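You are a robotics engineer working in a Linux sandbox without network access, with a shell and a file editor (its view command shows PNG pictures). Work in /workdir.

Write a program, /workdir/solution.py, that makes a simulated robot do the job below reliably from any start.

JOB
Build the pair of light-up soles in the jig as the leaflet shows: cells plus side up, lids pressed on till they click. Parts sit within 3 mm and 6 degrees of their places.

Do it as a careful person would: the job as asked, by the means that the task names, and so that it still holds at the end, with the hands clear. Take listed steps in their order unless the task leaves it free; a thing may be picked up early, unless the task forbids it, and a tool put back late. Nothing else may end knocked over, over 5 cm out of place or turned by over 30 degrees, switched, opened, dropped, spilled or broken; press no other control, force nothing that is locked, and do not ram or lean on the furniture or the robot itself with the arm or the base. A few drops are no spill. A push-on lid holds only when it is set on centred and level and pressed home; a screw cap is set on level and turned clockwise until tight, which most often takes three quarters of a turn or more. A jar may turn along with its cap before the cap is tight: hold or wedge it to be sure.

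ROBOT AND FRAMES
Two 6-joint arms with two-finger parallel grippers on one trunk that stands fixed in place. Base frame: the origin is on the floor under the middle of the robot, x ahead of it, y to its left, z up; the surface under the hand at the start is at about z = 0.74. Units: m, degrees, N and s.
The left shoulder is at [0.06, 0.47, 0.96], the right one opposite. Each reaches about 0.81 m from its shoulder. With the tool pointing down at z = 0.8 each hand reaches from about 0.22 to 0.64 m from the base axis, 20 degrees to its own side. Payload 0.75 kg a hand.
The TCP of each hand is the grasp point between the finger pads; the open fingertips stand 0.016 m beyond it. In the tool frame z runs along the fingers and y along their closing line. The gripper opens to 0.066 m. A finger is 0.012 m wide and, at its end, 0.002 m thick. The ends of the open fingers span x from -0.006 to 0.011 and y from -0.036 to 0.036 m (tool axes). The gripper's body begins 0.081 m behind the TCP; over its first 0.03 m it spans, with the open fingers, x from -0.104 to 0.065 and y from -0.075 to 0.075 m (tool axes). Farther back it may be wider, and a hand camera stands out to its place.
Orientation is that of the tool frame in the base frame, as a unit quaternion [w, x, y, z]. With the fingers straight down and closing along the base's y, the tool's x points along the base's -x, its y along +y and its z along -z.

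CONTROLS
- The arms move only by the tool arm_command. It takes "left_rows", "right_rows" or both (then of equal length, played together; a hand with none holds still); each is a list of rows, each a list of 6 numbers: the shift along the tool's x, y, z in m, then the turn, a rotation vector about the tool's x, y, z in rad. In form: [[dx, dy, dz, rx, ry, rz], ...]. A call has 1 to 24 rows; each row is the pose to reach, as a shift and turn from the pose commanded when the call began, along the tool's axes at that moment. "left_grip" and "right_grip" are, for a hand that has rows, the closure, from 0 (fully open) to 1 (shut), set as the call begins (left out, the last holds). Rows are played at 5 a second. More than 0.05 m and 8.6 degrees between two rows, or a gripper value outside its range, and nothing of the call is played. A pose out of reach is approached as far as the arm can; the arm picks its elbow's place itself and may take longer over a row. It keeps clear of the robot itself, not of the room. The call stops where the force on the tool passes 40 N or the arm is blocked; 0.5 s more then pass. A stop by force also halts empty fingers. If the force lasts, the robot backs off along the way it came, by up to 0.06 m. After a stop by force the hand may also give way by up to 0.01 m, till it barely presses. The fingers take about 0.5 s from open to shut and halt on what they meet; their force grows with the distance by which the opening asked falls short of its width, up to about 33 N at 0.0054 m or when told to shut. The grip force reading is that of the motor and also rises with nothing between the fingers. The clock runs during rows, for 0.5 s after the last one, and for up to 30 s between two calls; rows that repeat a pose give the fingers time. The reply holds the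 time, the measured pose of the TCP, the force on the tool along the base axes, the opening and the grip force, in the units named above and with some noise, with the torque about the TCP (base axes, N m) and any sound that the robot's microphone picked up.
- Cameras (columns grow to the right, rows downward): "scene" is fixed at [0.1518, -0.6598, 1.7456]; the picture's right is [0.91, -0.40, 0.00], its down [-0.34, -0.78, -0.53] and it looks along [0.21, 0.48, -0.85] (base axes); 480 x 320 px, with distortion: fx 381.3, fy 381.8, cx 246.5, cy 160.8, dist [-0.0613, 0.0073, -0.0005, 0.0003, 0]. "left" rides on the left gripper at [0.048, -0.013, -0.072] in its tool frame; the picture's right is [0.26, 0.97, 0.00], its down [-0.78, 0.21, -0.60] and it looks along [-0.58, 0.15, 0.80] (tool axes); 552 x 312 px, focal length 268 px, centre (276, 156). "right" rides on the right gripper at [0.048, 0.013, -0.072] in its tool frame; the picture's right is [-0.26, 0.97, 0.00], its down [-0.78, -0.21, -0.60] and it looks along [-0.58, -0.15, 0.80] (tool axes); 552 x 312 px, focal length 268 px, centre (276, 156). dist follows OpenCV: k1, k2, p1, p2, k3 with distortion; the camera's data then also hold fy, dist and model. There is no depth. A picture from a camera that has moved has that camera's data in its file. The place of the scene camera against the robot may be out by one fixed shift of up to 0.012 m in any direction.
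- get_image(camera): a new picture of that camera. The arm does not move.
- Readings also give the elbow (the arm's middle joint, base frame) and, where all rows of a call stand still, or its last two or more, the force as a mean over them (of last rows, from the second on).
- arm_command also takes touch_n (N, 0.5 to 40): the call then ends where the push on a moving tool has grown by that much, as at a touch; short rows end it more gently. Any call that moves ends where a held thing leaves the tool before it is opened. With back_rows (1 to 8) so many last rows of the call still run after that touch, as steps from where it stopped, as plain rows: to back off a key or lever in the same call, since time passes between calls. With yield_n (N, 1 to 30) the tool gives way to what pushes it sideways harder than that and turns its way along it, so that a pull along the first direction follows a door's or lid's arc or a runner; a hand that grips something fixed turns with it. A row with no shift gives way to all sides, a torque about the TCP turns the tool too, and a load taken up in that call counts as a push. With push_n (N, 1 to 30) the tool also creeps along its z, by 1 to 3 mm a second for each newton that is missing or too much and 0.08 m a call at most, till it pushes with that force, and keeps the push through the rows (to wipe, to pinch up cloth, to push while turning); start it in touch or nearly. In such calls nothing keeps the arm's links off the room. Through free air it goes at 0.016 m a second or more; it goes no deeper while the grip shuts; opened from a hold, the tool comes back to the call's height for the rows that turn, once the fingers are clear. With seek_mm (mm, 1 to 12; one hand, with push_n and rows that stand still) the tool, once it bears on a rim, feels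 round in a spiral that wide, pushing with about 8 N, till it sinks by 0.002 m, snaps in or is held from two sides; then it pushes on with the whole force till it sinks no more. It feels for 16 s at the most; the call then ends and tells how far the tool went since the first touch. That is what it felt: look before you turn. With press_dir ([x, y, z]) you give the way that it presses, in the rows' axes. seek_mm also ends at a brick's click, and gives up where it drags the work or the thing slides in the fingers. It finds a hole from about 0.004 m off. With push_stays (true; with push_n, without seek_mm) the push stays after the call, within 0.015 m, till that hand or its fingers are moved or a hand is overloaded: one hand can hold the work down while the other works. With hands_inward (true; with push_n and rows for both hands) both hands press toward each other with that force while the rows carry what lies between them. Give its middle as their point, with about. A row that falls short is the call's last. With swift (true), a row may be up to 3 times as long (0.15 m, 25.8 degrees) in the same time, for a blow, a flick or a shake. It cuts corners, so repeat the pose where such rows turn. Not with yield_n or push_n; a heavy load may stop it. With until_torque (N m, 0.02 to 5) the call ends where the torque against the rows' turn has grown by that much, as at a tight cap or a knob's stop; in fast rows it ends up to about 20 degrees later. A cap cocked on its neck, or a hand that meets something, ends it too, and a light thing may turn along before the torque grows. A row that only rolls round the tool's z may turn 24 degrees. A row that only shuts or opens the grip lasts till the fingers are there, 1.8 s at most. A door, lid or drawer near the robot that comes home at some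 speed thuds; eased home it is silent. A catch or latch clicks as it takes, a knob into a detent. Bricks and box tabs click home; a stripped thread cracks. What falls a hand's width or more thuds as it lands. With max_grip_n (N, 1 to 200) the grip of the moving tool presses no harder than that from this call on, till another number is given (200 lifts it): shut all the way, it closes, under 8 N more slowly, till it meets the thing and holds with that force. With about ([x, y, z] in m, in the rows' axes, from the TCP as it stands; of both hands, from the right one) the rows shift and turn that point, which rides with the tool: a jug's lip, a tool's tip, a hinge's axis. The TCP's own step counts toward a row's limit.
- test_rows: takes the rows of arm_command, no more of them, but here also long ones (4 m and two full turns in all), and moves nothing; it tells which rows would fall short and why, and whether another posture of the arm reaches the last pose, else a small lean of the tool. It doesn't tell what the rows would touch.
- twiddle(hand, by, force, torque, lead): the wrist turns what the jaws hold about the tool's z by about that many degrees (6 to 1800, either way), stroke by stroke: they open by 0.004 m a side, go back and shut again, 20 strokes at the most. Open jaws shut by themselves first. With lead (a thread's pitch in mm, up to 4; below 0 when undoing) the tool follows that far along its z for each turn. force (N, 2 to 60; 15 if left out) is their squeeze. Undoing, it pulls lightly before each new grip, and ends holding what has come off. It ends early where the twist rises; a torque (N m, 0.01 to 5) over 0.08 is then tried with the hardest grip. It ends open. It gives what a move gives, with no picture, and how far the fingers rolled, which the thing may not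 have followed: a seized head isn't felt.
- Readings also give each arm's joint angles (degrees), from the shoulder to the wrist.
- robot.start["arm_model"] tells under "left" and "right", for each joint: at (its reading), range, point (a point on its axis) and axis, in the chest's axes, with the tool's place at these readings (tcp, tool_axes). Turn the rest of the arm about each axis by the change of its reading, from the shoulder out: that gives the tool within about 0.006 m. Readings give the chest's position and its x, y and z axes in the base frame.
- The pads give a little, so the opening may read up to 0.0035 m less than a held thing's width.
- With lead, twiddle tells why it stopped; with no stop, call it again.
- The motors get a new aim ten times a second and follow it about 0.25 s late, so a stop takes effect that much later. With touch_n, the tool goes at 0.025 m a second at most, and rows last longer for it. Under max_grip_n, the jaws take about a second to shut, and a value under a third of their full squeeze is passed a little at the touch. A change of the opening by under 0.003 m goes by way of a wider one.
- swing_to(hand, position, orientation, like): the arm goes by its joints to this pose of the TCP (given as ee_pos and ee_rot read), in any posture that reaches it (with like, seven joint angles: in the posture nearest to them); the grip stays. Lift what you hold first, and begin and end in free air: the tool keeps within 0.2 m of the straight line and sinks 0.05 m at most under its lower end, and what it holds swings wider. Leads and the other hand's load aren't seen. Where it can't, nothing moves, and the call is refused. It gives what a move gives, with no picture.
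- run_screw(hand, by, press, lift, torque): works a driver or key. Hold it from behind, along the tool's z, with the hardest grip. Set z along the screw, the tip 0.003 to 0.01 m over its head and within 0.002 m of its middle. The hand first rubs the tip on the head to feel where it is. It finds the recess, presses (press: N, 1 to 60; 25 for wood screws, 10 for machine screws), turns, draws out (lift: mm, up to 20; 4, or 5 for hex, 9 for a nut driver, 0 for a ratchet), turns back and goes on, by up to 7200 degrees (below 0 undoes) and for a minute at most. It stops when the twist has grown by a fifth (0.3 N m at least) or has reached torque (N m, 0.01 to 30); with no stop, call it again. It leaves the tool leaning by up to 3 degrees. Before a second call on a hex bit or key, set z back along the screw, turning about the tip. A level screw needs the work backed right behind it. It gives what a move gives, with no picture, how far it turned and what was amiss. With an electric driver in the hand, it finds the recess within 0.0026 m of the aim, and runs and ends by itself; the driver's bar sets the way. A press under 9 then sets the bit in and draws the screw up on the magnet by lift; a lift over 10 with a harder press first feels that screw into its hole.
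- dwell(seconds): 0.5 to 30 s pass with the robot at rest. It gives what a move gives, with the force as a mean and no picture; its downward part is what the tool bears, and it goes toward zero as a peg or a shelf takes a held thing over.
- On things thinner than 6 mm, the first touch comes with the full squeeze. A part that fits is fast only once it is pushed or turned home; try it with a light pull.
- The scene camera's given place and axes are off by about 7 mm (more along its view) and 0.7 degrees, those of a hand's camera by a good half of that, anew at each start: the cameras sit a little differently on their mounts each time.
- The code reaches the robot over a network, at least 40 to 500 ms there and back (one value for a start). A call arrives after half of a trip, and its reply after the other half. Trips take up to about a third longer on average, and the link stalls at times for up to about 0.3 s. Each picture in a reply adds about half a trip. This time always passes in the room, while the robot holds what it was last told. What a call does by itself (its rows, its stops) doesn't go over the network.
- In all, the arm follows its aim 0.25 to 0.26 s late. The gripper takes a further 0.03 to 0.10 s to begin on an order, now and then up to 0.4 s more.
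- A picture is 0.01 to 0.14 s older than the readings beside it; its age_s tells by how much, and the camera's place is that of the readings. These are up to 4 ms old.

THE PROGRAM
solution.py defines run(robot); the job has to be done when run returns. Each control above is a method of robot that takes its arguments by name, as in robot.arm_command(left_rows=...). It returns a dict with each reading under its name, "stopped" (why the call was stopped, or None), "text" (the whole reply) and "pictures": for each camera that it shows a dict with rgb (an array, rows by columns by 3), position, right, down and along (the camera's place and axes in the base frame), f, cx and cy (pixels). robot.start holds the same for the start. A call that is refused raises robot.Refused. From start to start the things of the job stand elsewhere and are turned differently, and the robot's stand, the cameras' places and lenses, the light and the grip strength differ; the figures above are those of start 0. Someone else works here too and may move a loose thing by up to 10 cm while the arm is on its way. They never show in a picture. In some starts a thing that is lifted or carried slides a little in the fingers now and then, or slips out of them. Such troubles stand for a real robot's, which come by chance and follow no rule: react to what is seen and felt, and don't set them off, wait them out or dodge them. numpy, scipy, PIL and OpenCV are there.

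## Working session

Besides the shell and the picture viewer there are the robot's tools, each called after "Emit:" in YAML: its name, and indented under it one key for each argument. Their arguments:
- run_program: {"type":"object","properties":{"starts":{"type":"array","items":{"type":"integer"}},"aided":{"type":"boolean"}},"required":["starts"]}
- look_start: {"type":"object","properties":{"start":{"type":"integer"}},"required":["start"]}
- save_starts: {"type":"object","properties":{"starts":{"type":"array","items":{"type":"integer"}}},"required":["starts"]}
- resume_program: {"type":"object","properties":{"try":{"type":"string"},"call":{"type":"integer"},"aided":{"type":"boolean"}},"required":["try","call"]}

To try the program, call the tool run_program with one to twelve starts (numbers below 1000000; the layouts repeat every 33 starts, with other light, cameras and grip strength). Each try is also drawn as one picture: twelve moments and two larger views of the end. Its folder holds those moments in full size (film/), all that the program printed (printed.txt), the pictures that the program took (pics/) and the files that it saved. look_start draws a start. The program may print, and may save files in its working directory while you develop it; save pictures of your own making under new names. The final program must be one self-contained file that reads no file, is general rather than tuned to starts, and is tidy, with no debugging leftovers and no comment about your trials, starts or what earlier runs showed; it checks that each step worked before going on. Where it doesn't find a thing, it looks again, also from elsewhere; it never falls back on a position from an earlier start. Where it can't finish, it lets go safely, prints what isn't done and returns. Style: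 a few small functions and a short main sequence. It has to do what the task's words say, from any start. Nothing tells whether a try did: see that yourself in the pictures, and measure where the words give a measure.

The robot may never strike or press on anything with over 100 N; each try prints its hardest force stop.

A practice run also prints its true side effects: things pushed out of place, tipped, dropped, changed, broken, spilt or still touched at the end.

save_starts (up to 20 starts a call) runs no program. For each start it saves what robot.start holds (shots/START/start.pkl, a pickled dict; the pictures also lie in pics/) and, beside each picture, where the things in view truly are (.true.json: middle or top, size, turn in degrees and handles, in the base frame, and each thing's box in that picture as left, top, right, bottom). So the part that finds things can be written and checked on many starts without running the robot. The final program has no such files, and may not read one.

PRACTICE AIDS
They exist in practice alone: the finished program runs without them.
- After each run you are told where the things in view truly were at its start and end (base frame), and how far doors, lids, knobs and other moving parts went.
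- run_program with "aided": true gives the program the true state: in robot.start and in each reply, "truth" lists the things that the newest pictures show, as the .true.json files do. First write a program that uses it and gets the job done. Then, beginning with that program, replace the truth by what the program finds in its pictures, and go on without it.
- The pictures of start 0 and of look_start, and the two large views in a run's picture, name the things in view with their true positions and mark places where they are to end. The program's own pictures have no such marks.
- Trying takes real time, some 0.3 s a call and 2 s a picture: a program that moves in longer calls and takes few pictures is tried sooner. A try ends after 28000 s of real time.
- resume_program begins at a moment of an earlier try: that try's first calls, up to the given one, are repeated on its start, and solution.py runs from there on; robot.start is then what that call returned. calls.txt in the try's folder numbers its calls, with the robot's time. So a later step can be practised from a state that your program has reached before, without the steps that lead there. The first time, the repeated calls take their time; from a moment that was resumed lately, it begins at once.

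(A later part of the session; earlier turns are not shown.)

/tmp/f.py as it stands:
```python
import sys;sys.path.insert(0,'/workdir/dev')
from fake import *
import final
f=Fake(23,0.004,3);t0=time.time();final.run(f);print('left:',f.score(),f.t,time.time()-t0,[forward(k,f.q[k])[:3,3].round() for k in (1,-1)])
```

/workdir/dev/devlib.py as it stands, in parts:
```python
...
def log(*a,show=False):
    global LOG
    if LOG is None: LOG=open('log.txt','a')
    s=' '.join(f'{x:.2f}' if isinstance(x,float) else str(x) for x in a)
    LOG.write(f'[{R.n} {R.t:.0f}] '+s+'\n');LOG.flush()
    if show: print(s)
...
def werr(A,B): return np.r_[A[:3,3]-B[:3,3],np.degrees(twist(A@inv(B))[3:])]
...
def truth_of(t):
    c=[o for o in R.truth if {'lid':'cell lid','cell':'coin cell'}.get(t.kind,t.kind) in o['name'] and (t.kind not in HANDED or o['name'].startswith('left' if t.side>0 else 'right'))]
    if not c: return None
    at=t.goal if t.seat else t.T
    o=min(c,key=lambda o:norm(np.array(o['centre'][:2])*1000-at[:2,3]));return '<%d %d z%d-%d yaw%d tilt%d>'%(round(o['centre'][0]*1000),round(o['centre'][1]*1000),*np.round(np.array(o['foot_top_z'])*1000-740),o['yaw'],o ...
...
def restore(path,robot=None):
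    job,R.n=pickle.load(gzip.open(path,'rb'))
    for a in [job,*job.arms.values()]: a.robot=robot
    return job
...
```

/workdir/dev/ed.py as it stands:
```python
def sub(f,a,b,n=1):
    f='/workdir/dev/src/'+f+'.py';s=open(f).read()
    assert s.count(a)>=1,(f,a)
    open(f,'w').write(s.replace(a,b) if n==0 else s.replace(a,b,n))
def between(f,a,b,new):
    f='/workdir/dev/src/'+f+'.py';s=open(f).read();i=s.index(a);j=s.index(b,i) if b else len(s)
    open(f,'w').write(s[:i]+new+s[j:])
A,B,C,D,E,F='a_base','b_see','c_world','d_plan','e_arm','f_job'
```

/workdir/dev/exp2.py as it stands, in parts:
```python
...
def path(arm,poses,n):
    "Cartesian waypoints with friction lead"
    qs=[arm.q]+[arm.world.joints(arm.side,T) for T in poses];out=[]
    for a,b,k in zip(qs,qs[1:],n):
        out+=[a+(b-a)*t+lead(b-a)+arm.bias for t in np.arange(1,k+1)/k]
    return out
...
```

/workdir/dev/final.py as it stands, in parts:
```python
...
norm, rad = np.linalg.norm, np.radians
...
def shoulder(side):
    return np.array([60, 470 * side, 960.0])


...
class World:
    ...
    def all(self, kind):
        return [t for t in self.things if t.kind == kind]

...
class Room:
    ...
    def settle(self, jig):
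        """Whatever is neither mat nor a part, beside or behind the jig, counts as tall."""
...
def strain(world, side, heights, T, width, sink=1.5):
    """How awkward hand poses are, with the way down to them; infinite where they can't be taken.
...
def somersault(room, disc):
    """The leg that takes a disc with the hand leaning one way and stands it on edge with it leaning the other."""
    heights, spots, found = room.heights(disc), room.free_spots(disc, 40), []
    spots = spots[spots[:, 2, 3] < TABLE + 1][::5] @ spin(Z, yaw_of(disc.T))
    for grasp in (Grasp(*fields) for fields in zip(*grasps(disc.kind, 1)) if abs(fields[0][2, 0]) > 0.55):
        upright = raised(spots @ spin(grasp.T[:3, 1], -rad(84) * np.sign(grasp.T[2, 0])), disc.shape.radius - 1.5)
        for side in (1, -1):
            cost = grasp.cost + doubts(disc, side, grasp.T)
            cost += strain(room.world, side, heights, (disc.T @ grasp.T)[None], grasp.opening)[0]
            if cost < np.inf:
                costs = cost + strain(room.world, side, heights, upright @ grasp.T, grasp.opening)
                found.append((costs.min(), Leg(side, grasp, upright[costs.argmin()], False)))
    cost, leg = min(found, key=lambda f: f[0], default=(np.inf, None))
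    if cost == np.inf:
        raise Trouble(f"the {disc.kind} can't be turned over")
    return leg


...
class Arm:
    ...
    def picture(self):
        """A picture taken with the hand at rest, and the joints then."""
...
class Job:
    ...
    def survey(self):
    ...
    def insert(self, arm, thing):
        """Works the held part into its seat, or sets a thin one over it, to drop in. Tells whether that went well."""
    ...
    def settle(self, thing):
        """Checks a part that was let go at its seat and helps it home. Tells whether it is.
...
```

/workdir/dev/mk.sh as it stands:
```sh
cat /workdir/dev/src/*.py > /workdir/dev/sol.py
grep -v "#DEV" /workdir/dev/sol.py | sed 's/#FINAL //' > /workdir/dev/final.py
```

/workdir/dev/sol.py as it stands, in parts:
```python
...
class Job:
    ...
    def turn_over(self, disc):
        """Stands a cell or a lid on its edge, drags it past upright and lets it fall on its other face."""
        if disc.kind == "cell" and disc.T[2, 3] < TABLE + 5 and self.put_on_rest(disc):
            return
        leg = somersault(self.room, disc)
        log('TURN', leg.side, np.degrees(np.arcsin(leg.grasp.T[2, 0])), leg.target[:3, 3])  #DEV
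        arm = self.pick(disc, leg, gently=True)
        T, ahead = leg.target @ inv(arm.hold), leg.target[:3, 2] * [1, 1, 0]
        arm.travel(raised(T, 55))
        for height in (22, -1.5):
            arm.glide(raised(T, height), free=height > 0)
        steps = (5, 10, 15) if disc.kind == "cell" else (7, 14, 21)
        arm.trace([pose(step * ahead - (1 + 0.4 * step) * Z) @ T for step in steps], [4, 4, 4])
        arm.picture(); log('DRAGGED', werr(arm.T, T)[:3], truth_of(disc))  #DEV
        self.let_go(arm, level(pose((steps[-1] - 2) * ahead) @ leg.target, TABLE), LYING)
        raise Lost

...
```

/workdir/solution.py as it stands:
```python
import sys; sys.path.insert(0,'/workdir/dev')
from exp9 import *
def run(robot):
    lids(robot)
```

Emit:
run_program:
  starts: [138,141,143,149,150]
  aided: true

```text
start 138: the program ran to its end; ended at 539 s after 371 calls; force stops 0; side effects: none; picture: runs/040_start138/film.png
truly, at the start (base frame, m): left outsole middle [0.448, 0.257, 0.747], turned -79.0 degrees; left midsole middle [0.438, -0.225, 0.749], turned -91.0 degrees; left ball cushion middle [0.339, 0.488, 0.744], turned 175.0 degrees; left toe cushion middle [0.304, -0.112, 0.744], turned 110.0 degrees; shank middle [0.509, 0.557, 0.744], turned -117.0 degrees; heel light middle [0.435, 0.524, 0.748], turned 74.0 degrees; coin cell middle [0.714, 0.349, 0.758], turned -95.0 degrees; right outsole middle [0.559, -0.102, 0.747], turned 96.0 degrees; right midsole middle [0.502, 0.408, 0.749], turned -119.0 degrees; right ball cushion middle [0.318, 0.094, 0.744], turned -49.0 degrees; right toe cushion middle [0.35, 0.357, 0.744], turned -170.0 degrees; shank middle [0.426, -0.334, 0.744], turned 1.0 degrees; heel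 light middle [0.425, -0.102, 0.748], turned -177.0 degrees; coin cell middle [0.527, -0.326, 0.758], turned -52.0 degrees; cell lid middle [0.28, 0.292, 0.745], turned 85.0 degrees; cell lid middle [0.297, -0.304, 0.745], turned 75.0 degrees
truly, at the end (base frame, m): left outsole middle [0.448, 0.257, 0.747], turned -79.0 degrees; left midsole middle [0.438, -0.225, 0.749], turned -91.0 degrees; left ball cushion middle [0.339, 0.488, 0.744], turned 175.0 degrees; left toe cushion middle [0.304, -0.112, 0.744], turned 110.0 degrees; shank middle [0.509, 0.557, 0.744], turned -117.0 degrees; heel light middle [0.435, 0.524, 0.748], turned 74.0 degrees; coin cell middle [0.714, 0.349, 0.758], turned -95.0 degrees; right outsole middle [0.559, -0.102, 0.747], turned 96.0 degrees; right midsole middle [0.493, 0.414, 0.749], turned -120.0 degrees; right ball cushion middle [0.318, 0.094, 0.744], turned -49.0 degrees; right toe cushion middle [0.35, 0.357, 0.744], turned -170.0 degrees; shank middle [0.426, -0.334, 0.744], turned 1.0 degrees; heel light middle [0.425, -0.102, 0.748], turned -177.0 degrees; coin cell middle [0.527, -0.326, 0.758], turned -52.0 degrees; cell lid middle [0.625, 0.37, 0.745], turned 158.0 degrees; cell lid middle [0.297, -0.304, 0.745], turned 75.0 degrees

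start 141: the program ran to its end; ended at 496 s after 294 calls; force stops 0; side effects: none; picture: runs/040_start141/film.png
truly, at the start (base frame, m): left outsole middle [0.349, 0.237, 0.747], turned -70.0 degrees; left midsole middle [0.508, -0.3, 0.749], turned -79.0 degrees; left ball cushion middle [0.319, -0.165, 0.744], turned -24.0 degrees; left toe cushion middle [0.263, -0.074, 0.744], turned 44.0 degrees; shank middle [0.5, 0.349, 0.744], turned 141.0 degrees; heel light middle [0.359, 0.496, 0.748], turned -155.0 degrees; coin cell middle [0.511, 0.436, 0.758], turned -97.0 degrees; right outsole middle [0.529, -0.152, 0.747], turned -100.0 degrees; right midsole middle [0.708, 0.301, 0.749], turned 93.0 degrees; right ball cushion middle [0.266, 0.02, 0.744], turned 2.0 degrees; right toe cushion middle [0.543, 0.277, 0.744], turned 166.0 degrees; shank middle [0.596, -0.394, 0.744], turned -163.0 degrees; heel light middle [0.361, -0.275, 0.748], turned -108.0 degrees; coin cell middle [0.652, -0.326, 0.758], turned -81.0 degrees; cell lid middle [0.427, 0.522, 0.745], turned -13.0 degrees; cell lid middle [0.238, -0.229, 0.745], turned -53.0 degrees
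truly, at the end (base frame, m): left outsole middle [0.349, 0.237, 0.747], turned -70.0 degrees; left midsole middle [0.508, -0.3, 0.749], turned -79.0 degrees; left toe cushion middle [0.263, -0.074, 0.744], turned 44.0 degrees; shank middle [0.5, 0.349, 0.744], turned 141.0 degrees; heel light middle [0.359, 0.496, 0.748], turned -155.0 degrees; coin cell middle [0.511, 0.436, 0.758], turned -97.0 degrees; right outsole middle [0.529, -0.152, 0.747], turned -100.0 degrees; right midsole middle [0.708, 0.301, 0.749], turned 93.0 degrees; right ball cushion middle [0.266, 0.02, 0.744], turned 2.0 degrees; right toe cushion middle [0.543, 0.277, 0.744], turned 166.0 degrees; shank middle [0.596, -0.394, 0.744], turned -163.0 degrees; heel light middle [0.361, -0.275, 0.748], turned -108.0 degrees; coin cell middle [0.652, -0.326, 0.758], turned -81.0 degrees; cell lid middle [0.427, 0.522, 0.745], turned -13.0 degrees; cell lid middle [0.651, -0.394, 0.753], turned 49.0 degrees; cell rest middle [0.511, 0.436, 0.748], turned -97.0 degrees

start 143: the program ran to its end; ended at 709 s after 393 calls; force stops 0; side effects: none; picture: runs/040_start143/film.png
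truly, at the start (base frame, m): left outsole middle [0.487, 0.209, 0.747], turned -93.0 degrees; left midsole middle [0.32, -0.313, 0.749], turned -83.0 degrees; left ball cushion middle [0.316, 0.257, 0.744], turned 51.0 degrees; left toe cushion middle [0.311, -0.141, 0.744], turned -130.0 degrees; shank middle [0.241, 0.078, 0.744], turned 121.0 degrees; heel light middle [0.251, 0.341, 0.748], turned -122.0 degrees; coin cell middle [0.639, 0.414, 0.758], turned -72.0 degrees; right outsole middle [0.462, -0.162, 0.747], turned -92.0 degrees; right midsole middle [0.47, 0.322, 0.749], turned -95.0 degrees; right ball cushion middle [0.247, -0.03, 0.744], turned -11.0 degrees; right toe cushion middle [0.4, 0.427, 0.744], turned 135.0 degrees; shank middle [0.465, -0.449, 0.744], turned 152.0 degrees; heel light middle [0.63, -0.391, 0.748], turned -10.0 degrees; coin cell middle [0.506, -0.331, 0.758], turned -63.0 degrees; cell lid middle [0.473, 0.465, 0.745], turned 21.0 degrees; cell lid middle [0.607, -0.145, 0.745], turned 93.0 degrees
truly, at the end (base frame, m): left outsole middle [0.435, 0.078, 0.755], turned -90.0 degrees; left midsole middle [0.434, 0.078, 0.761], turned -90.0 degrees; left ball cushion middle [0.316, 0.257, 0.744], turned 51.0 degrees; left toe cushion middle [0.311, -0.141, 0.744], turned -130.0 degrees; shank middle [0.241, 0.078, 0.744], turned 121.0 degrees; heel light middle [0.375, 0.078, 0.76], turned 89.0 degrees; right outsole middle [0.462, -0.162, 0.747], turned -92.0 degrees; right midsole middle [0.47, 0.322, 0.749], turned -95.0 degrees; right ball cushion middle [0.247, -0.03, 0.744], turned -11.0 degrees; right toe cushion middle [0.4, 0.427, 0.744], turned 135.0 degrees; shank middle [0.465, -0.449, 0.744], turned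 152.0 degrees; heel light middle [0.63, -0.391, 0.748], turned -10.0 degrees; cell lid middle [0.375, 0.078, 0.77], turned 42.0 degrees; cell rest middle [0.506, -0.331, 0.748], turned -63.0 degrees; cell rest middle [0.639, 0.414, 0.748], turned -72.0 degrees

start 149: the program ran to its end; ended at 855 s after 504 calls; force stops 0; side effects: none; picture: runs/040_start149/film.png
truly, at the start (base frame, m): left outsole middle [0.458, 0.218, 0.747], turned -90.0 degrees; left midsole middle [0.676, -0.222, 0.749], turned 92.0 degrees; left ball cushion middle [0.261, 0.183, 0.744], turned 82.0 degrees; left toe cushion middle [0.439, -0.293, 0.744], turned 100.0 degrees; shank middle [0.536, 0.489, 0.744], turned 109.0 degrees; heel light middle [0.335, 0.429, 0.748], turned 3.0 degrees; coin cell middle [0.434, 0.47, 0.758], turned -53.0 degrees; right outsole middle [0.43, -0.157, 0.747], turned -98.0 degrees; right midsole middle [0.429, 0.327, 0.749], turned -97.0 degrees; right ball cushion middle [0.246, -0.275, 0.744], turned 161.0 degrees; right toe cushion middle [0.257, 0.441, 0.744], turned -68.0 degrees; shank middle [0.243, 0.089, 0.744], turned -62.0 degrees; heel light middle [0.357, -0.473, 0.748], turned -9.0 degrees; coin cell middle [0.456, -0.378, 0.758], turned -57.0 degrees; cell lid middle [0.689, -0.397, 0.745], turned 35.0 degrees; cell rest middle [0.456, -0.378, 0.748], turned -57.0 degrees
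truly, at the end (base frame, m): left outsole middle [0.435, 0.078, 0.755], turned -90.0 degrees; left midsole middle [0.434, 0.078, 0.761], turned -90.0 degrees; left ball cushion middle [0.261, 0.183, 0.744], turned 82.0 degrees; left toe cushion middle [0.439, -0.293, 0.744], turned 100.0 degrees; shank middle [0.536, 0.489, 0.744], turned 109.0 degrees; heel light middle [0.376, 0.077, 0.76], turned 90.0 degrees; right midsole middle [0.429, 0.327, 0.749], turned -97.0 degrees; right toe cushion middle [0.257, 0.441, 0.744], turned -68.0 degrees; shank middle [0.243, 0.089, 0.744], turned -62.0 degrees; heel light middle [0.357, -0.473, 0.748], turned -9.0 degrees; coin cell middle [0.456, -0.378, 0.758], turned -57.0 degrees; cell lid middle [0.376, 0.077, 0.77], turned 120.0 degrees; cell lid middle [0.689, -0.397, 0.745], turned 35.0 degrees; cell rest middle [0.434, 0.47, 0.748], turned -53.0 degrees; cell rest middle [0.456, -0.378, 0.748], turned -57.0 degrees

start 150: the program ran to its end; ended at 494 s after 281 calls; force stops 0; side effects: none; picture: runs/040_start150/film.png
truly, at the start (base frame, m): left outsole middle [0.462, 0.205, 0.747], turned -94.0 degrees; left midsole middle [0.541, -0.28, 0.749], turned -84.0 degrees; left ball cushion middle [0.261, 0.261, 0.744], turned -31.0 degrees; left toe cushion middle [0.245, 0.03, 0.744], turned -26.0 degrees; shank middle [0.28, 0.109, 0.744], turned 19.0 degrees; heel light middle [0.529, 0.427, 0.748], turned 141.0 degrees; coin cell middle [0.618, 0.288, 0.758], turned -108.0 degrees; right outsole middle [0.465, -0.161, 0.747], turned -96.0 degrees; right midsole middle [0.451, 0.339, 0.749], turned -91.0 degrees; right ball cushion middle [0.615, -0.054, 0.744], turned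 -156.0 degrees; right toe cushion middle [0.305, 0.187, 0.744], turned -151.0 degrees; shank middle [0.283, -0.201, 0.744], turned 103.0 degrees; heel light middle [0.355, -0.284, 0.748], turned 168.0 degrees; coin cell middle [0.452, -0.392, 0.758], turned -122.0 degrees; cell lid middle [0.377, 0.454, 0.745], turned -76.0 degrees; cell lid middle [0.275, -0.313, 0.745], turned 96.0 degrees
truly, at the end (base frame, m): left outsole middle [0.462, 0.205, 0.747], turned -94.0 degrees; left midsole middle [0.541, -0.28, 0.749], turned -84.0 degrees; left ball cushion middle [0.261, 0.261, 0.744], turned -31.0 degrees; left toe cushion middle [0.245, 0.03, 0.744], turned -26.0 degrees; shank middle [0.28, 0.109, 0.744], turned 19.0 degrees; heel light middle [0.529, 0.427, 0.748], turned 141.0 degrees; coin cell middle [0.618, 0.288, 0.758], turned -108.0 degrees; right midsole middle [0.451, 0.339, 0.749], turned -91.0 degrees; right ball cushion middle [0.615, -0.054, 0.744], turned -156.0 degrees; right toe cushion middle [0.305, 0.187, 0.744], turned -151.0 degrees; heel light middle [0.355, -0.284, 0.748], turned 168.0 degrees; coin cell middle [0.452, -0.392, 0.758], turned -122.0 degrees; cell lid middle [0.649, 0.348, 0.753], turned -56.0 degrees; cell lid middle [0.352, -0.412, 0.745], turned 145.0 degrees; cell rest middle [0.452, -0.392, 0.748], turned -122.0 degrees; cell rest middle [0.618, 0.288, 0.748], turned -108.0 degrees
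```

```bash
cd /workdir; cp dev/final_034.py solution.py; for s in 138 141 150; do echo "== $s"; grep "TURN\|LOST\|DRAGGED\|REPLY" runs/040_start$s/log.txt | sed 's/^\[\([0-9]*\) [0-9]*\] //; s/ cost.*//; s/yaw[-0-9]* //; s/  */ /g' | cut -c1-60 | tr '\n' ';'; echo; done; for s in 143 149; do echo "== $s"; grep "PLUG\|TURN\|LOST\|DRAGGED\|THROUGH\|heard\|LEG lid" runs/040_start$s/log.txt | sed 's/^\[\([0-9]*\) [0-9]*\] //; s/ cost.*//; s/yaw[-0-9]* //; s/  */ /g' | cut -c1-60 | tr '\n' ';'; echo; done
```

```text
== 138
TURN 1 36.00 [640. 385. 751.1];DRAGGED [-10.7 4.4 -0.1] <628 392 z-6-32 tilt112>;LOST <619 401 z0-10 tilt180>;TURN 1 36.00 [300. 185. 751.1];LOST <646 320 z0-10 tilt180>;TURN 1 36.00 [300. 185. 751.1];DRAGGED [ 4.5 -16.1 -4.8] <308 164 z-3-21 tilt33>;LOST <308 163 z0-10 tilt0>;TURN 1 36.00 [640. 385. 751.1];DRAGGED [-10.1 -6.2 -0.8] <629 376 z-5-30 tilt116>;LOST <621 369 z0-10 tilt180>;TURN 1 36.00 [300. 185. 751.1];DRAGGED [ 4.2 -14.8 -3.4] <307 164 z-6-26 tilt47>;LOST <307 154 z0-10 tilt0>;TURN 1 36.00 [640. 385. 751.1];DRAGGED [-11.8 -8.8 -2.8] <628 373 z-4-27 tilt134>;LOST <625 370 z0-10 tilt180>;
== 141
TURN -1 36.00 [ 480. -440. 751.1];DRAGGED [ -9.4 -10.7 -6.1] <476 -449 z-3-24 tilt146>;LOST <476 -448 z0-10 tilt180>;TURN -1 36.00 [ 660. -415. 751.1];DRAGGED [-14.3 8.9 -2.9] <646 -393 z-7-28 tilt53>;LOST <639 -388 z0-10 tilt0>;TURN -1 36.00 [ 340. -390. 751.1];DRAGGED [ 1.8 14.5 -3.3] <348 -367 z-2-26 tilt132>;LOST <348 -366 z0-10 tilt180>;TURN -1 36.00 [ 480. -415. 751.1];DRAGGED [ -4.2 -11.9 -4.8] <481 -426 z-3-21 tilt35>;LOST <478 -427 z0-10 tilt0>;TURN -1 36.00 [ 400. -440. 751.1];DRAGGED [ 7. -8.1 -4.4] <417 -446 z-4-28 tilt134>;LOST <416 -445 z0-10 tilt180>;TURN -1 36.00 [ 660. -415. 751.1];DRAGGED [-10.6 6.8 0.6] <650 -395 z-5-30 tilt88>;LOST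 <651 -394 z0-26 tilt90>;
== 150
TURN 1 36.00 [660. 360. 751.1];DRAGGED [-8.3 -3.6 2. ] <647 350 z-4-29 tilt91>;LOST <649 348 z-5-31 tilt90>;TURN -1 36.00 [ 540. -415. 751.1];LOST <322 -342 z0-10 tilt0>;TURN -1 36.00 [ 540. -415. 751.1];DRAGGED [ -8.4 -10.5 -4.5] <527 -430 z-4-27 tilt139>;LOST <527 -431 z0-10 tilt180>;TURN -1 36.00 [ 340. -440. 751.1];DRAGGED [ 7. 13.4 -3.5] <347 -421 z-7-28 tilt52>;LOST <349 -416 z0-9 tilt0>;TURN -1 36.00 [ 540. -440. 751.1];DRAGGED [-12.4 -7.8 -4.4] <523 -451 z-4-26 tilt139>;LOST <523 -450 z0-10 tilt180>;TURN -1 36.00 [ 340. -440. 751.1];DRAGGED [ 9. 15. -3.6] <348 -420 z-4-22 tilt42>;LOST <352 -412 z0-10 tilt0>;
== 143
LOST midsole <319 -401 z0-18 tilt0>;PLUG 0.053464126 <473 465 z0-9 tilt0>;TURN 1 36.00 [480. 210. 751.1];DRAGGED [-16.7 1.4 -2.9] <456 212 z-4-27 tilt136>;LOST lid <454 213 z0-10 tilt180>;LEG lid 1 1 False 25.29 6.00 [400. 185. 740.];PLUG 0.9545973 <398 185 z0-10 tilt180>;PLUG 0.8215902 <398 185 z0-10 tilt180>;LET THROUGH;LEG lid 1 1 True 25.29 6.00 [378.1 77. 765.2];PLUG 0.6405745 <376 77 z29-38 tilt180>;PLUG 0.49866125 <376 77 z29-38 tilt180>;LEG lid 1 1 False 25.29 6.00 [420. 185. 740.];PLUG 0.8153325 <417 183 z0-10 tilt180>;PLUG 0.8431743 <417 183 z0-10 tilt180>;TURN 1 36.00 [260. 160. 751.1];DRAGGED [14.5 3.3 -5. ] <279 166 z-4-20 tilt26>;LOST lid <279 166 z0-9 tilt0>;PLUG 0.039315127 <279 166 z0-9 tilt0>;LEG lid 1 1 True 25.29 6.00 [378. 78. 765.5];REPLY None ['heard: snap'];
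== 149
LOST outsole <458 215 z0-14 tilt0>;PLUG 0.020177744 <600 481 z0-9 tilt0>;TURN 1 36.00 [ 240. -140. 751.1];DRAGGED [ 4.9 16.3 -0.8] <244 -121 z-5-31 tilt118>;LOST lid <249 -109 z0-10 tilt180>;LEG lid 1 -1 False 25.29 6.00 [280. 10. 740.];PLUG 0.9624519 <276 10 z0-12 tilt178>;PLUG 1.2475928 <276 10 z0-12 tilt178>;LET THROUGH;LEG lid 1 1 True 25.30 6.00 [380.8 76.4 764.8];LOST lid <276 9 z0-10 tilt179>;LEG lid 1 1 False 25.29 6.00 [360. 185. 740.];PLUG 0.7401049 <354 184 z0-10 tilt180>;LET THROUGH;LEG lid 1 1 True 25.29 6.00 [380.5 76.3 765.2];LOST lid <354 184 z0-10 tilt180>;LEG lid 1 1 False 25.30 6.00 [400. 185. 740.];PLUG 0.9463529 <394 187 z0-10 tilt180>;PLUG 0.74809927 <394 187 z0-10 tilt180>;LET THROUGH;LEG lid 1 1 True 25.30 6.00 [380.4 76.3 765.3];PLUG 0.677313 <375 80 z29-39 tilt180>;PLUG 0.5724553 <375 80 z29-39 tilt180>;LEG lid 1 1 False 25.29 6.00 [360. 185. 740.];PLUG 0.7130618 <352 184 z1-12 tilt177>;PLUG 0.67121595 <352 184 z1-12 tilt177>;TURN 1 36.00 [520. 410. 751.1];DRAGGED [ 2.8 11.2 -4.3] <514 431 z-4-23 tilt43>;LOST lid <515 437 z0-10 tilt0>;PLUG 0.025642466 <515 437 z0-10 tilt0>;LEG lid 1 1 True 25.30 6.00 [381.1 76.1 765.3];PLUG 0.032322526 <375 77 z26-36 tilt0>;REPLY None ['heard: snap'];
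```

```bash
cd /workdir; python3 - <<'EOF'
import sys; sys.path.insert(0,'/workdir/dev')
from ed import *
sub(D,'''                costs = cost + strain(room.world, side, heights, upright @ grasp.T, grasp.opening)
''','''                far = np.maximum(norm(spots[:, :2, 3] - shoulder(side)[:2], axis=1) - 500, 0) / 100
                costs = cost + far + strain(room.world, side, heights, upright @ grasp.T, grasp.opening)
''')
sub(F,'''        arm.picture(); log('DRAGGED', werr(arm.T, T)[:3], truth_of(disc))  #DEV
''','')
EOF
sh dev/mk.sh; diff dev/final_034.py dev/final.py | grep '^>' ; awk 'length>120' dev/final.py | wc -l
cat > /tmp/s.py <<'EOF'
import sys,os;sys.path.insert(0,'/workdir/dev');os.chdir('/tmp')
from devlib import *
for s in (135,138,141,143,149):
    job=restore(f'/workdir/runs/039_start{s}/survey.pkl.gz');job.room.settle(job.jig)
    print(s,[(t.kind,(l:=somersault(job.room,t)).side,*l.target[:2,3].round().astype(int).tolist()) for t in job.world.all('lid')+job.world.all('cell')])
EOF
(python3 /tmp/s.py &  cd /tmp/fk && timeout 400 python3 /tmp/f.py | tail -3; wait); cp dev/final.py solution.py; cp dev/final.py dev/final_041.py; cp -r dev/src dev/src_041
```

```text
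> def plug_contrast(view, lid):
>     """How clearly a dark ring shows on a lid, whose top is plain while its underside bears a plug."""
>     rings = np.arange(6, 10.6, 0.5)[:, None, None] * spin(Z, np.arange(48) * np.pi / 24)[:, :2, 0]
>     pixels = view.pixels(carry(inv(view.camera) @ lid.T, at_height(rings.reshape(-1, 2), lid.shape.height)))
>     light = np.log(view.sample(pixels.reshape(-1, 48, 2)).sum(2).clip(0) + 30)
>     return np.percentile((light[:-3] - light[3:]).max(0), 65)
> 
> 
> def somersault(room, disc):
>     """The leg that takes a disc with the hand leaning one way and stands it on edge with it leaning the other."""
>     heights, spots, found = room.heights(disc), room.free_spots(disc, 40), []
>     spots = spots[spots[:, 2, 3] < TABLE + 1][::5] @ spin(Z, yaw_of(disc.T))
>     for grasp in (Grasp(*fields) for fields in zip(*grasps(disc.kind, 1)) if abs(fields[0][2, 0]) > 0.55):
>         upright = raised(spots @ spin(grasp.T[:3, 1], -rad(84) * np.sign(grasp.T[2, 0])), disc.shape.radius - 1.5)
>             cost = grasp.cost + doubts(disc, side, grasp.T)
>             cost += strain(room.world, side, heights, (disc.T @ grasp.T)[None], grasp.opening)[0]
>                 far = np.maximum(norm(spots[:, :2, 3] - shoulder(side)[:2], axis=1) - 500, 0) / 100
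>                 costs = cost + far + strain(room.world, side, heights, upright @ grasp.T, grasp.opening)
>         raise Trouble(f"the {disc.kind} can't be turned over")
>     def plug_up(self, lid):
>         """Looks whether a lid lies upside down, and once more if it seems to."""
>         views = (view for view in self.glances([lid.top] * 3, 140) if lid.seat or self.world.observe(view, lid))
>         rings = (plug_contrast(view, lid) > 0.15 for view in views)
>         return next(rings, False) and next(rings, True)
> 
>     def pick(self, thing, leg, gently=False):
>         arm.grip(0, 15 if gently or thing.kind == "cell" else 200)
>     def turn_over(self, disc):
>         """Stands a cell or a lid on its edge, drags it past upright and lets it fall on its other face."""
>         if disc.kind == "cell" and disc.T[2, 3] < TABLE + 5 and self.put_on_rest(disc):
>         leg = somersault(self.room, disc)
>         arm = self.pick(disc, leg, gently=True)
>         steps = (5, 10, 15) if disc.kind == "cell" else (7, 14, 21)
>         arm.trace([pose(step * ahead - (1 + 0.4 * step) * Z) @ T for step in steps], [4, 4, 4])
>         self.let_go(arm, level(pose((steps[-1] - 2) * ahead) @ leg.target, TABLE), LYING)
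>         if thing.kind == "lid" and not thing.askew and self.plug_up(thing):
>             self.world.put(thing, raised(thing.T, -thing.shape.foot), np.r_[3, 3, LYING[2:]])
>             return self.turn_over(thing)
>                 if thing.kind == "lid" and attempt == 0 and self.plug_up(thing):
>                     break
0
135 [('lid', 1, 340, 135), ('lid', -1, 460, -340), ('cell', 1, 360, 85), ('cell', -1, 340, -240)]
138 [('lid', 1, 300, 185), ('lid', -1, 500, -415), ('cell', 1, 300, 185), ('cell', -1, 460, -440)]
141 [('lid', 1, 440, 385), ('lid', -1, 520, -440), ('cell', 1, 440, 360), ('cell', -1, 460, -415)]
143 [('lid', 1, 320, 435), ('lid', -1, 420, -390), ('cell', 1, 280, 185), ('cell', -1, 460, -265)]
149 [('lid', 1, 500, 410), ('lid', -1, 240, -190), ('cell', 1, 260, 10), ('cell', -1, 260, -115)]
left: ([], 2) 908.2000000000544 117.78959703445435 [array([ 348.,   57., 1009.]), array([ 369., -197., 1019.])]
```

Emit:
run_program:
  starts: [184,187,190,193,196,199,202,205,209,211]

```text
start 184: the program ran to its end; ended at 1613 s after 847 calls; force stops 0; side effects: none; picture: runs/041_start184/film.png
truly, at the start (base frame, m): left outsole middle [0.666, 0.132, 0.747], turned 1.0 degrees; left midsole middle [0.536, -0.278, 0.749], turned -95.0 degrees; left ball cushion middle [0.323, 0.133, 0.744], turned 51.0 degrees; left toe cushion middle [0.735, -0.265, 0.744], turned 8.0 degrees; shank middle [0.549, 0.189, 0.744], turned -164.0 degrees; heel light middle [0.311, 0.274, 0.748], turned -1.0 degrees; coin cell middle [0.62, 0.361, 0.758], turned -120.0 degrees; right outsole middle [0.484, -0.163, 0.747], turned -96.0 degrees; right midsole middle [0.429, 0.47, 0.749], turned 156.0 degrees; right ball cushion middle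 [0.301, -0.026, 0.744], turned -171.0 degrees; right toe cushion middle [0.345, 0.201, 0.744], turned 172.0 degrees; shank middle [0.393, -0.313, 0.744], turned 15.0 degrees; heel light middle [0.408, -0.41, 0.748], turned -102.0 degrees; coin cell middle [0.63, -0.397, 0.758], turned -86.0 degrees; cell lid middle [0.523, -0.402, 0.745], turned 50.0 degrees; cell rest middle [0.63, -0.397, 0.748], turned -86.0 degrees
truly, at the end (base frame, m): left outsole middle [0.486, 0.078, 0.755], turned -90.0 degrees; left midsole middle [0.487, 0.078, 0.761], turned -90.0 degrees; left ball cushion middle [0.517, 0.077, 0.768], turned -90.0 degrees; left toe cushion middle [0.555, 0.077, 0.768], turned -91.0 degrees; shank middle [0.473, 0.077, 0.769], turned 90.0 degrees; heel light middle [0.428, 0.077, 0.76], turned -90.0 degrees; right outsole middle [0.486, -0.027, 0.755], turned -91.0 degrees; right midsole middle [0.486, -0.027, 0.761], turned -91.0 degrees; right ball cushion middle [0.517, -0.027, 0.768], turned -91.0 degrees; right toe cushion middle [0.554, -0.027, 0.768], turned -91.0 degrees; shank middle [0.473, -0.026, 0.769], turned 89.0 degrees; heel light middle [0.427, -0.025, 0.76], turned 89.0 degrees; coin cell middle [0.428, -0.026, 0.763], turned -45.0 degrees; cell lid middle [0.428, 0.077, 0.77], turned 33.0 degrees; cell rest middle [0.63, -0.397, 0.748], turned -86.0 degrees

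start 187: the program ran to its end; ended at 1630 s after 864 calls; force stops 0; side effects: none; picture: runs/041_start187/film.png
truly, at the start (base frame, m): left outsole middle [0.636, 0.337, 0.747], turned -177.0 degrees; left midsole middle [0.521, -0.122, 0.749], turned -83.0 degrees; left ball cushion middle [0.298, 0.188, 0.744], turned -51.0 degrees; left toe cushion middle [0.319, -0.212, 0.744], turned -176.0 degrees; shank middle [0.63, 0.634, 0.744], turned 119.0 degrees; heel light middle [0.659, 0.559, 0.748], turned 178.0 degrees; coin cell middle [0.497, 0.491, 0.758], turned -82.0 degrees; right outsole middle [0.406, -0.006, 0.747], turned -87.0 degrees; right midsole middle [0.376, 0.327, 0.749], turned 86.0 degrees; right ball cushion middle [0.671, 0.14, 0.744], turned 73.0 degrees; right toe cushion middle [0.432, 0.574, 0.744], turned -45.0 degrees; shank middle [0.296, -0.276, 0.744], turned 59.0 degrees; heel light middle [0.677, -0.141, 0.748], turned -61.0 degrees; coin cell middle [0.628, -0.212, 0.758], turned -71.0 degrees; cell lid middle [0.59, 0.574, 0.745], turned 8.0 degrees; cell lid middle [0.522, -0.299, 0.745], turned 99.0 degrees
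truly, at the end (base frame, m): left outsole middle [0.486, 0.228, 0.755], turned -90.0 degrees; left midsole middle [0.486, 0.227, 0.761], turned -90.0 degrees; left ball cushion middle [0.517, 0.227, 0.768], turned -91.0 degrees; left toe cushion middle [0.554, 0.227, 0.768], turned -90.0 degrees; shank middle [0.473, 0.227, 0.769], turned 90.0 degrees; heel light middle [0.427, 0.227, 0.76], turned 89.0 degrees; right outsole middle [0.484, 0.123, 0.755], turned -90.0 degrees; right midsole middle [0.485, 0.123, 0.761], turned -89.0 degrees; right ball cushion middle [0.514, 0.123, 0.768], turned -89.0 degrees; right toe cushion middle [0.552, 0.124, 0.768], turned -89.0 degrees; shank middle [0.472, 0.123, 0.769], turned 91.0 degrees; heel light middle [0.425, 0.123, 0.76], turned -90.0 degrees; cell lid middle [0.427, 0.227, 0.77], turned 43.0 degrees; cell lid middle [0.425, 0.123, 0.77], turned 78.0 degrees; cell rest middle [0.628, -0.21, 0.748], turned -72.0 degrees; cell rest middle [0.496, 0.49, 0.748], turned -83.0 degrees

start 190: the program ran to its end; ended at 1411 s after 889 calls; force stops 0; side effects: none; picture: runs/041_start190/film.png
truly, at the start (base frame, m): left outsole middle [0.511, 0.259, 0.747], turned -90.0 degrees; left midsole middle [0.494, -0.226, 0.749], turned -93.0 degrees; left ball cushion middle [0.318, 0.145, 0.744], turned 145.0 degrees; left toe cushion middle [0.303, 0.03, 0.744], turned -132.0 degrees; shank middle [0.391, 0.385, 0.744], turned 2.0 degrees; heel light middle [0.364, 0.214, 0.748], turned -163.0 degrees; right outsole middle [0.524, -0.111, 0.747], turned -87.0 degrees; right midsole middle [0.533, 0.369, 0.749], turned -82.0 degrees; right ball cushion middle [0.39, -0.319, 0.744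], turned 140.0 degrees; right toe cushion middle [0.32, 0.363, 0.744], turned 170.0 degrees; shank middle [0.325, -0.079, 0.744], turned 114.0 degrees; heel light middle [0.349, -0.235, 0.748], turned -42.0 degrees; coin cell middle [0.47, -0.364, 0.758], turned -110.0 degrees; cell lid middle [0.64, 0.27, 0.745], turned -178.0 degrees; cell lid middle [0.289, -0.309, 0.745], turned -171.0 degrees; cell rest middle [0.47, -0.364, 0.748], turned -110.0 degrees
truly, at the end (base frame, m): left outsole middle [0.486, 0.128, 0.755], turned -90.0 degrees; left midsole middle [0.487, 0.127, 0.761], turned -90.0 degrees; left ball cushion middle [0.518, 0.127, 0.768], turned -90.0 degrees; left toe cushion middle [0.554, 0.127, 0.768], turned -90.0 degrees; shank middle [0.474, 0.126, 0.769], turned 90.0 degrees; heel light middle [0.428, 0.126, 0.76], turned 89.0 degrees; right outsole middle [0.485, 0.022, 0.755], turned -89.0 degrees; right midsole middle [0.486, 0.022, 0.761], turned -89.0 degrees; right ball cushion middle [0.517, 0.022, 0.768], turned -89.0 degrees; right toe cushion middle [0.554, 0.023, 0.768], turned -89.0 degrees; shank middle [0.472, 0.022, 0.769], turned 90.0 degrees; heel light middle [0.427, 0.022, 0.76], turned 91.0 degrees; cell lid middle [0.428, 0.126, 0.77], turned 154.0 degrees; cell lid middle [0.427, 0.022, 0.77], turned 9.0 degrees; cell rest middle [0.47, -0.364, 0.748], turned -110.0 degrees

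start 193: the program ran to its end; ended at 1086 s after 781 calls; force stops 0; side effects: none; picture: runs/041_start193/film.png
truly, at the start (base frame, m): left outsole middle [0.451, 0.355, 0.747], turned -120.0 degrees; left midsole middle [0.378, -0.195, 0.749], turned -94.0 degrees; left ball cushion middle [0.268, 0.308, 0.744], turned 58.0 degrees; shank middle [0.591, 0.319, 0.744], turned 151.0 degrees; heel light middle [0.535, 0.611, 0.748], turned -85.0 degrees; coin cell middle [0.607, 0.49, 0.758], turned -97.0 degrees; right outsole middle [0.447, -0.081, 0.747], turned -86.0 degrees; right midsole middle [0.384, 0.57, 0.749], turned -143.0 degrees; right ball cushion middle [0.267, 0.0, 0.744], turned 72.0 degrees; right toe cushion middle [0.256, 0.508, 0.744], turned -103.0 degrees; shank middle [0.272, -0.084, 0.744], turned -16.0 degrees; heel light middle [0.525, -0.178, 0.748], turned 82.0 degrees; coin cell middle [0.628, -0.253, 0.758], turned -102.0 degrees; cell lid middle [0.247, 0.431, 0.745], turned 176.0 degrees; cell lid middle [0.593, -0.042, 0.745], turned -78.0 degrees; cell rest middle [0.607, 0.49, 0.748], turned -97.0 degrees
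truly, at the end (base frame, m): left outsole middle [0.434, 0.178, 0.755], turned -90.0 degrees; left midsole middle [0.434, 0.178, 0.761], turned -90.0 degrees; left ball cushion middle [0.465, 0.179, 0.768], turned -89.0 degrees; left toe cushion middle [0.502, 0.179, 0.768], turned -89.0 degrees; shank middle [0.421, 0.178, 0.769], turned -90.0 degrees; heel light middle [0.375, 0.178, 0.76], turned 91.0 degrees; right outsole middle [0.434, 0.072, 0.755], turned -90.0 degrees; right midsole middle [0.435, 0.072, 0.761], turned -90.0 degrees; right ball cushion middle [0.464, 0.072, 0.768], turned -90.0 degrees; right toe cushion middle [0.503, 0.073, 0.768], turned -90.0 degrees; shank middle [0.422, 0.073, 0.769], turned 90.0 degrees; heel light middle [0.376, 0.072, 0.76], turned 90.0 degrees; cell lid middle [0.375, 0.178, 0.77], turned -133.0 degrees; cell lid middle [0.376, 0.072, 0.77], turned -27.0 degrees; cell rest middle [0.607, 0.49, 0.748], turned -97.0 degrees; cell rest middle [0.626, -0.252, 0.748], turned -102.0 degrees

start 196: the program ran to its end; ended at 1162 s after 779 calls; force stops 0; side effects: none; picture: runs/041_start196/film.png
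truly, at the start (base frame, m): left outsole middle [0.572, 0.253, 0.747], turned -101.0 degrees; left midsole middle [0.433, -0.218, 0.749], turned -88.0 degrees; left ball cushion middle [0.401, -0.084, 0.744], turned 90.0 degrees; left toe cushion middle [0.291, -0.19, 0.744], turned 110.0 degrees; shank middle [0.314, 0.127, 0.744], turned 155.0 degrees; heel light middle [0.543, 0.504, 0.748], turned -29.0 degrees; coin cell middle [0.633, 0.455, 0.758], turned -97.0 degrees; right outsole middle [0.65, -0.053, 0.747], turned -180.0 degrees; right midsole middle [0.496, 0.37, 0.749], turned -87.0 degrees; right ball cushion middle [0.294, -0.096, 0.744], turned 49.0 degrees; right toe cushion middle [0.284, 0.339, 0.744], turned 95.0 degrees; shank middle [0.32, -0.012, 0.744], turned 167.0 degrees; heel light middle [0.39, -0.44, 0.748], turned -82.0 degrees; coin cell middle [0.538, -0.302, 0.758], turned -69.0 degrees; cell lid middle [0.325, 0.429, 0.745], turned 88.0 degrees; cell lid middle [0.685, -0.282, 0.745], turned 157.0 degrees
truly, at the end (base frame, m): left outsole middle [0.486, 0.127, 0.755], turned -90.0 degrees; left midsole middle [0.486, 0.127, 0.761], turned -89.0 degrees; left ball cushion middle [0.517, 0.127, 0.768], turned -89.0 degrees; left toe cushion middle [0.555, 0.127, 0.768], turned -90.0 degrees; shank middle [0.473, 0.126, 0.769], turned -89.0 degrees; heel light middle [0.428, 0.125, 0.76], turned -88.0 degrees; right outsole middle [0.485, 0.023, 0.755], turned -90.0 degrees; right midsole middle [0.485, 0.023, 0.761], turned -90.0 degrees; right ball cushion middle [0.516, 0.022, 0.768], turned -90.0 degrees; right toe cushion middle [0.554, 0.023, 0.768], turned -90.0 degrees; shank middle [0.472, 0.023, 0.769], turned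 91.0 degrees; heel light middle [0.426, 0.023, 0.76], turned 90.0 degrees; coin cell middle [0.425, 0.023, 0.763], turned 22.0 degrees; cell lid middle [0.428, 0.125, 0.77], turned -89.0 degrees; cell lid middle [0.426, 0.023, 0.77], turned -138.0 degrees; cell rest middle [0.536, -0.303, 0.748], turned -69.0 degrees

start 199: the program ran to its end; ended at 1184 s after 770 calls; force stops 0; side effects: none; picture: runs/041_start199/film.png
truly, at the start (base frame, m): left outsole middle [0.41, 0.323, 0.747], turned -90.0 degrees; left midsole middle [0.463, -0.187, 0.749], turned -90.0 degrees; left ball cushion middle [0.511, 0.461, 0.744], turned -90.0 degrees; left toe cushion middle [0.257, -0.081, 0.744], turned -85.0 degrees; shank middle [0.373, 0.441, 0.744], turned 162.0 degrees; heel light middle [0.341, 0.502, 0.748], turned 100.0 degrees; right outsole middle [0.425, -0.05, 0.747], turned -93.0 degrees; right midsole middle [0.629, 0.57, 0.749], turned 77.0 degrees; right ball cushion middle [0.364, -0.311, 0.744], turned -150.0 degrees; right toe cushion middle [0.256, 0.055, 0.744], turned 157.0 degrees; shank middle [0.53, -0.297, 0.744], turned -68.0 degrees; heel light middle [0.266, -0.141, 0.748], turned 79.0 degrees; coin cell middle [0.61, -0.288, 0.758], turned -85.0 degrees; cell lid middle [0.615, -0.209, 0.745], turned -169.0 degrees; cell rest middle [0.61, -0.288, 0.748], turned -85.0 degrees; sole leaflet middle [0.775, 0.11, 0.873], turned -90.0 degrees
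truly, at the end (base frame, m): left outsole middle [0.436, 0.178, 0.755], turned -90.0 degrees; left midsole middle [0.437, 0.178, 0.761], turned -90.0 degrees; left ball cushion middle [0.467, 0.178, 0.768], turned -90.0 degrees; left toe cushion middle [0.505, 0.178, 0.768], turned -89.0 degrees; shank middle [0.424, 0.178, 0.769], turned 90.0 degrees; heel light middle [0.378, 0.178, 0.76], turned 89.0 degrees; right outsole middle [0.435, 0.073, 0.755], turned -90.0 degrees; right midsole middle [0.436, 0.072, 0.761], turned -90.0 degrees; right ball cushion middle [0.467, 0.072, 0.768], turned -90.0 degrees; right toe cushion middle [0.505, 0.073, 0.768], turned -89.0 degrees; shank middle [0.424, 0.072, 0.769], turned -90.0 degrees; heel light middle [0.377, 0.072, 0.76], turned -90.0 degrees; cell lid middle [0.378, 0.178, 0.77], turned -23.0 degrees; cell lid middle [0.377, 0.072, 0.77], turned -131.0 degrees; cell rest middle [0.606, -0.288, 0.748], turned -84.0 degrees; sole leaflet middle [0.775, 0.11, 0.873], turned -90.0 degrees

start 202: the program ran to its end; ended at 1779 s after 989 calls; force stops 0; side effects: none; picture: runs/041_start202/film.png
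truly, at the start (base frame, m): left outsole middle [0.563, 0.115, 0.747], turned -93.0 degrees; left midsole middle [0.406, -0.519, 0.749], turned -82.0 degrees; left ball cushion middle [0.306, 0.206, 0.744], turned -83.0 degrees; left toe cushion middle [0.597, -0.305, 0.744], turned -118.0 degrees; shank middle [0.28, -0.015, 0.744], turned -26.0 degrees; heel light middle [0.372, 0.277, 0.748], turned -178.0 degrees; coin cell middle [0.646, 0.315, 0.758], turned -93.0 degrees; right outsole middle [0.45, -0.359, 0.747], turned -77.0 degrees; right midsole middle [0.51, 0.261, 0.749], turned -63.0 degrees; right ball cushion middle [0.614, -0.115, 0.744], turned 9.0 degrees; right toe cushion middle [0.389, 0.093, 0.744], turned -169.0 degrees; shank middle [0.622, -0.49, 0.744], turned -15.0 degrees; coin cell middle [0.563, -0.47, 0.758], turned -65.0 degrees; cell lid middle [0.317, 0.362, 0.745], turned -105.0 degrees; cell lid middle [0.661, -0.416, 0.745], turned 80.0 degrees; cell rest middle [0.563, -0.47, 0.748], turned -65.0 degrees
truly, at the end (base frame, m): left outsole middle [0.436, -0.023, 0.755], turned -90.0 degrees; left midsole middle [0.437, -0.022, 0.761], turned -90.0 degrees; left ball cushion middle [0.467, -0.023, 0.768], turned -91.0 degrees; left toe cushion middle [0.505, -0.023, 0.768], turned -92.0 degrees; shank middle [0.424, -0.022, 0.769], turned -91.0 degrees; heel light middle [0.378, -0.023, 0.76], turned -91.0 degrees; right outsole middle [0.435, -0.128, 0.755], turned -90.0 degrees; right midsole middle [0.436, -0.128, 0.761], turned -90.0 degrees; right ball cushion middle [0.466, -0.128, 0.768], turned -90.0 degrees; right toe cushion middle [0.504, -0.127, 0.768], turned -90.0 degrees; shank middle [0.423, -0.127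, 0.769], turned -89.0 degrees; cell lid middle [0.378, -0.023, 0.77], turned 55.0 degrees; cell rest middle [0.57, -0.475, 0.748], turned -68.0 degrees

start 205: the program ran to its end; ended at 1406 s after 777 calls; force stops 1, the hardest at 40 N; side effects: none; picture: runs/041_start205/film.png
truly, at the start (base frame, m): left outsole middle [0.657, 0.213, 0.747], turned 39.0 degrees; left midsole middle [0.513, -0.221, 0.749], turned -99.0 degrees; left ball cushion middle [0.502, 0.452, 0.744], turned -173.0 degrees; left toe cushion middle [0.321, 0.202, 0.744], turned -83.0 degrees; shank middle [0.444, 0.232, 0.744], turned -144.0 degrees; heel light middle [0.392, 0.506, 0.748], turned 59.0 degrees; coin cell middle [0.595, 0.465, 0.758], turned -95.0 degrees; right outsole middle [0.599, -0.115, 0.747], turned -91.0 degrees; right midsole middle [0.447, 0.341, 0.749], turned -74.0 degrees; right ball cushion middle [0.329, -0.16, 0.744], turned -170.0 degrees; right toe cushion middle [0.694, 0.409, 0.744], turned 136.0 degrees; shank middle [0.335, -0.234, 0.744], turned 47.0 degrees; heel light middle [0.555, -0.39, 0.748], turned -165.0 degrees; coin cell middle [0.554, -0.313, 0.758], turned -95.0 degrees; cell lid middle [0.615, 0.55, 0.745], turned 127.0 degrees; cell lid middle [0.694, -0.291, 0.745], turned 123.0 degrees
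truly, at the end (base frame, m): left outsole middle [0.484, 0.128, 0.755], turned -90.0 degrees; left midsole middle [0.485, 0.128, 0.761], turned -90.0 degrees; left ball cushion middle [0.516, 0.128, 0.768], turned -90.0 degrees; left toe cushion middle [0.553, 0.128, 0.768], turned -90.0 degrees; shank middle [0.472, 0.127, 0.769], turned -90.0 degrees; heel light middle [0.425, 0.127, 0.76], turned -90.0 degrees; right outsole middle [0.485, 0.022, 0.755], turned -89.0 degrees; right midsole middle [0.486, 0.022, 0.761], turned -89.0 degrees; right ball cushion middle [0.517, 0.022, 0.768], turned -89.0 degrees; right toe cushion middle [0.555, 0.024, 0.768], turned -88.0 degrees; shank middle [0.473, 0.022, 0.769], turned -89.0 degrees; heel light middle [0.427, 0.022, 0.76], turned 90.0 degrees; cell lid middle [0.425, 0.127, 0.77], turned 9.0 degrees; cell lid middle [0.427, 0.022, 0.77], turned 160.0 degrees

start 209: the program ran to its end; ended at 1134 s after 636 calls; force stops 0; side effects: none; picture: runs/041_start209/film.png
truly, at the start (base frame, m): left outsole middle [0.487, 0.209, 0.747], turned -93.0 degrees; left midsole middle [0.32, -0.313, 0.749], turned -83.0 degrees; left ball cushion middle [0.316, 0.257, 0.744], turned 51.0 degrees; shank middle [0.241, 0.078, 0.744], turned 121.0 degrees; heel light middle [0.251, 0.341, 0.748], turned -122.0 degrees; coin cell middle [0.639, 0.414, 0.758], turned -72.0 degrees; right outsole middle [0.462, -0.162, 0.747], turned -92.0 degrees; right midsole middle [0.47, 0.322, 0.749], turned -95.0 degrees; right ball cushion middle [0.247, -0.03, 0.744], turned -11.0 degrees; right toe cushion middle [0.4, 0.427, 0.744], turned 135.0 degrees; shank middle [0.465, -0.449, 0.744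], turned 152.0 degrees; heel light middle [0.63, -0.39, 0.748], turned -10.0 degrees; coin cell middle [0.506, -0.33, 0.758], turned -63.0 degrees; cell lid middle [0.473, 0.465, 0.745], turned 21.0 degrees; cell lid middle [0.607, -0.145, 0.745], turned 93.0 degrees; cell rest middle [0.506, -0.33, 0.748], turned -63.0 degrees
truly, at the end (base frame, m): left outsole middle [0.436, 0.077, 0.755], turned -90.0 degrees; left midsole middle [0.437, 0.077, 0.761], turned -90.0 degrees; left ball cushion middle [0.467, 0.077, 0.768], turned -90.0 degrees; left toe cushion middle [0.504, 0.078, 0.768], turned -90.0 degrees; shank middle [0.424, 0.076, 0.769], turned -90.0 degrees; heel light middle [0.378, 0.076, 0.76], turned 90.0 degrees; right outsole middle [0.435, -0.027, 0.755], turned -90.0 degrees; right midsole middle [0.435, -0.027, 0.761], turned -90.0 degrees; right ball cushion middle [0.465, -0.027, 0.768], turned -90.0 degrees; shank middle [0.421, -0.027, 0.769], turned 91.0 degrees; heel light middle [0.376, -0.027, 0.76], turned -89.0 degrees; cell lid middle [0.378, 0.076, 0.77], turned 42.0 degrees; cell rest middle [0.506, -0.33, 0.748], turned -63.0 degrees; cell rest middle [0.639, 0.414, 0.748], turned -72.0 degrees

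start 211: the program ran to its end; ended at 1778 s after 1254 calls; force stops 0; side effects: none; picture: runs/041_start211/film.png
truly, at the start (base frame, m): left outsole middle [0.565, 0.143, 0.747], turned 107.0 degrees; left midsole middle [0.477, -0.366, 0.749], turned -72.0 degrees; left ball cushion middle [0.397, 0.44, 0.744], turned 81.0 degrees; left toe cushion middle [0.306, -0.461, 0.744], turned 162.0 degrees; shank middle [0.562, 0.401, 0.744], turned -9.0 degrees; heel light middle [0.335, 0.183, 0.748], turned -3.0 degrees; coin cell middle [0.659, 0.343, 0.758], turned -82.0 degrees; right outsole middle [0.491, -0.219, 0.747], turned -94.0 degrees; right midsole middle [0.482, 0.281, 0.749], turned -97.0 degrees; right ball cushion middle [0.297, -0.01, 0.744], turned -40.0 degrees; right toe cushion middle [0.311, 0.327, 0.744], turned 154.0 degrees; heel light middle [0.55, -0.488, 0.748], turned 43.0 degrees; coin cell middle [0.625, -0.449, 0.758], turned -100.0 degrees; cell lid middle [0.683, 0.235, 0.745], turned 169.0 degrees; cell lid middle [0.629, -0.181, 0.745], turned 88.0 degrees; cell rest middle [0.625, -0.449, 0.748], turned -100.0 degrees
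truly, at the end (base frame, m): left outsole middle [0.486, 0.027, 0.755], turned -90.0 degrees; left midsole middle [0.486, 0.026, 0.761], turned -89.0 degrees; left ball cushion middle [0.517, 0.027, 0.768], turned -90.0 degrees; left toe cushion middle [0.554, 0.027, 0.768], turned -90.0 degrees; shank middle [0.473, 0.026, 0.769], turned -88.0 degrees; heel light middle [0.427, 0.025, 0.76], turned 91.0 degrees; right outsole middle [0.485, -0.078, 0.755], turned -91.0 degrees; right midsole middle [0.486, -0.077, 0.761], turned -91.0 degrees; right ball cushion middle [0.516, -0.078, 0.768], turned -91.0 degrees; right toe cushion middle [0.554, -0.078, 0.768], turned -91.0 degrees; shank middle [0.473, -0.076, 0.769], turned -92.0 degrees; heel light middle [0.426, -0.076, 0.76], turned -91.0 degrees; cell lid middle [0.427, 0.025, 0.77], turned 124.0 degrees; cell lid middle [0.629, -0.181, 0.745], turned 88.0 degrees; cell rest middle [0.625, -0.447, 0.748], turned -100.0 degrees
Not done: the right cell (no cell is to be found).
Not done: the right lid (the cell must go in first).
```

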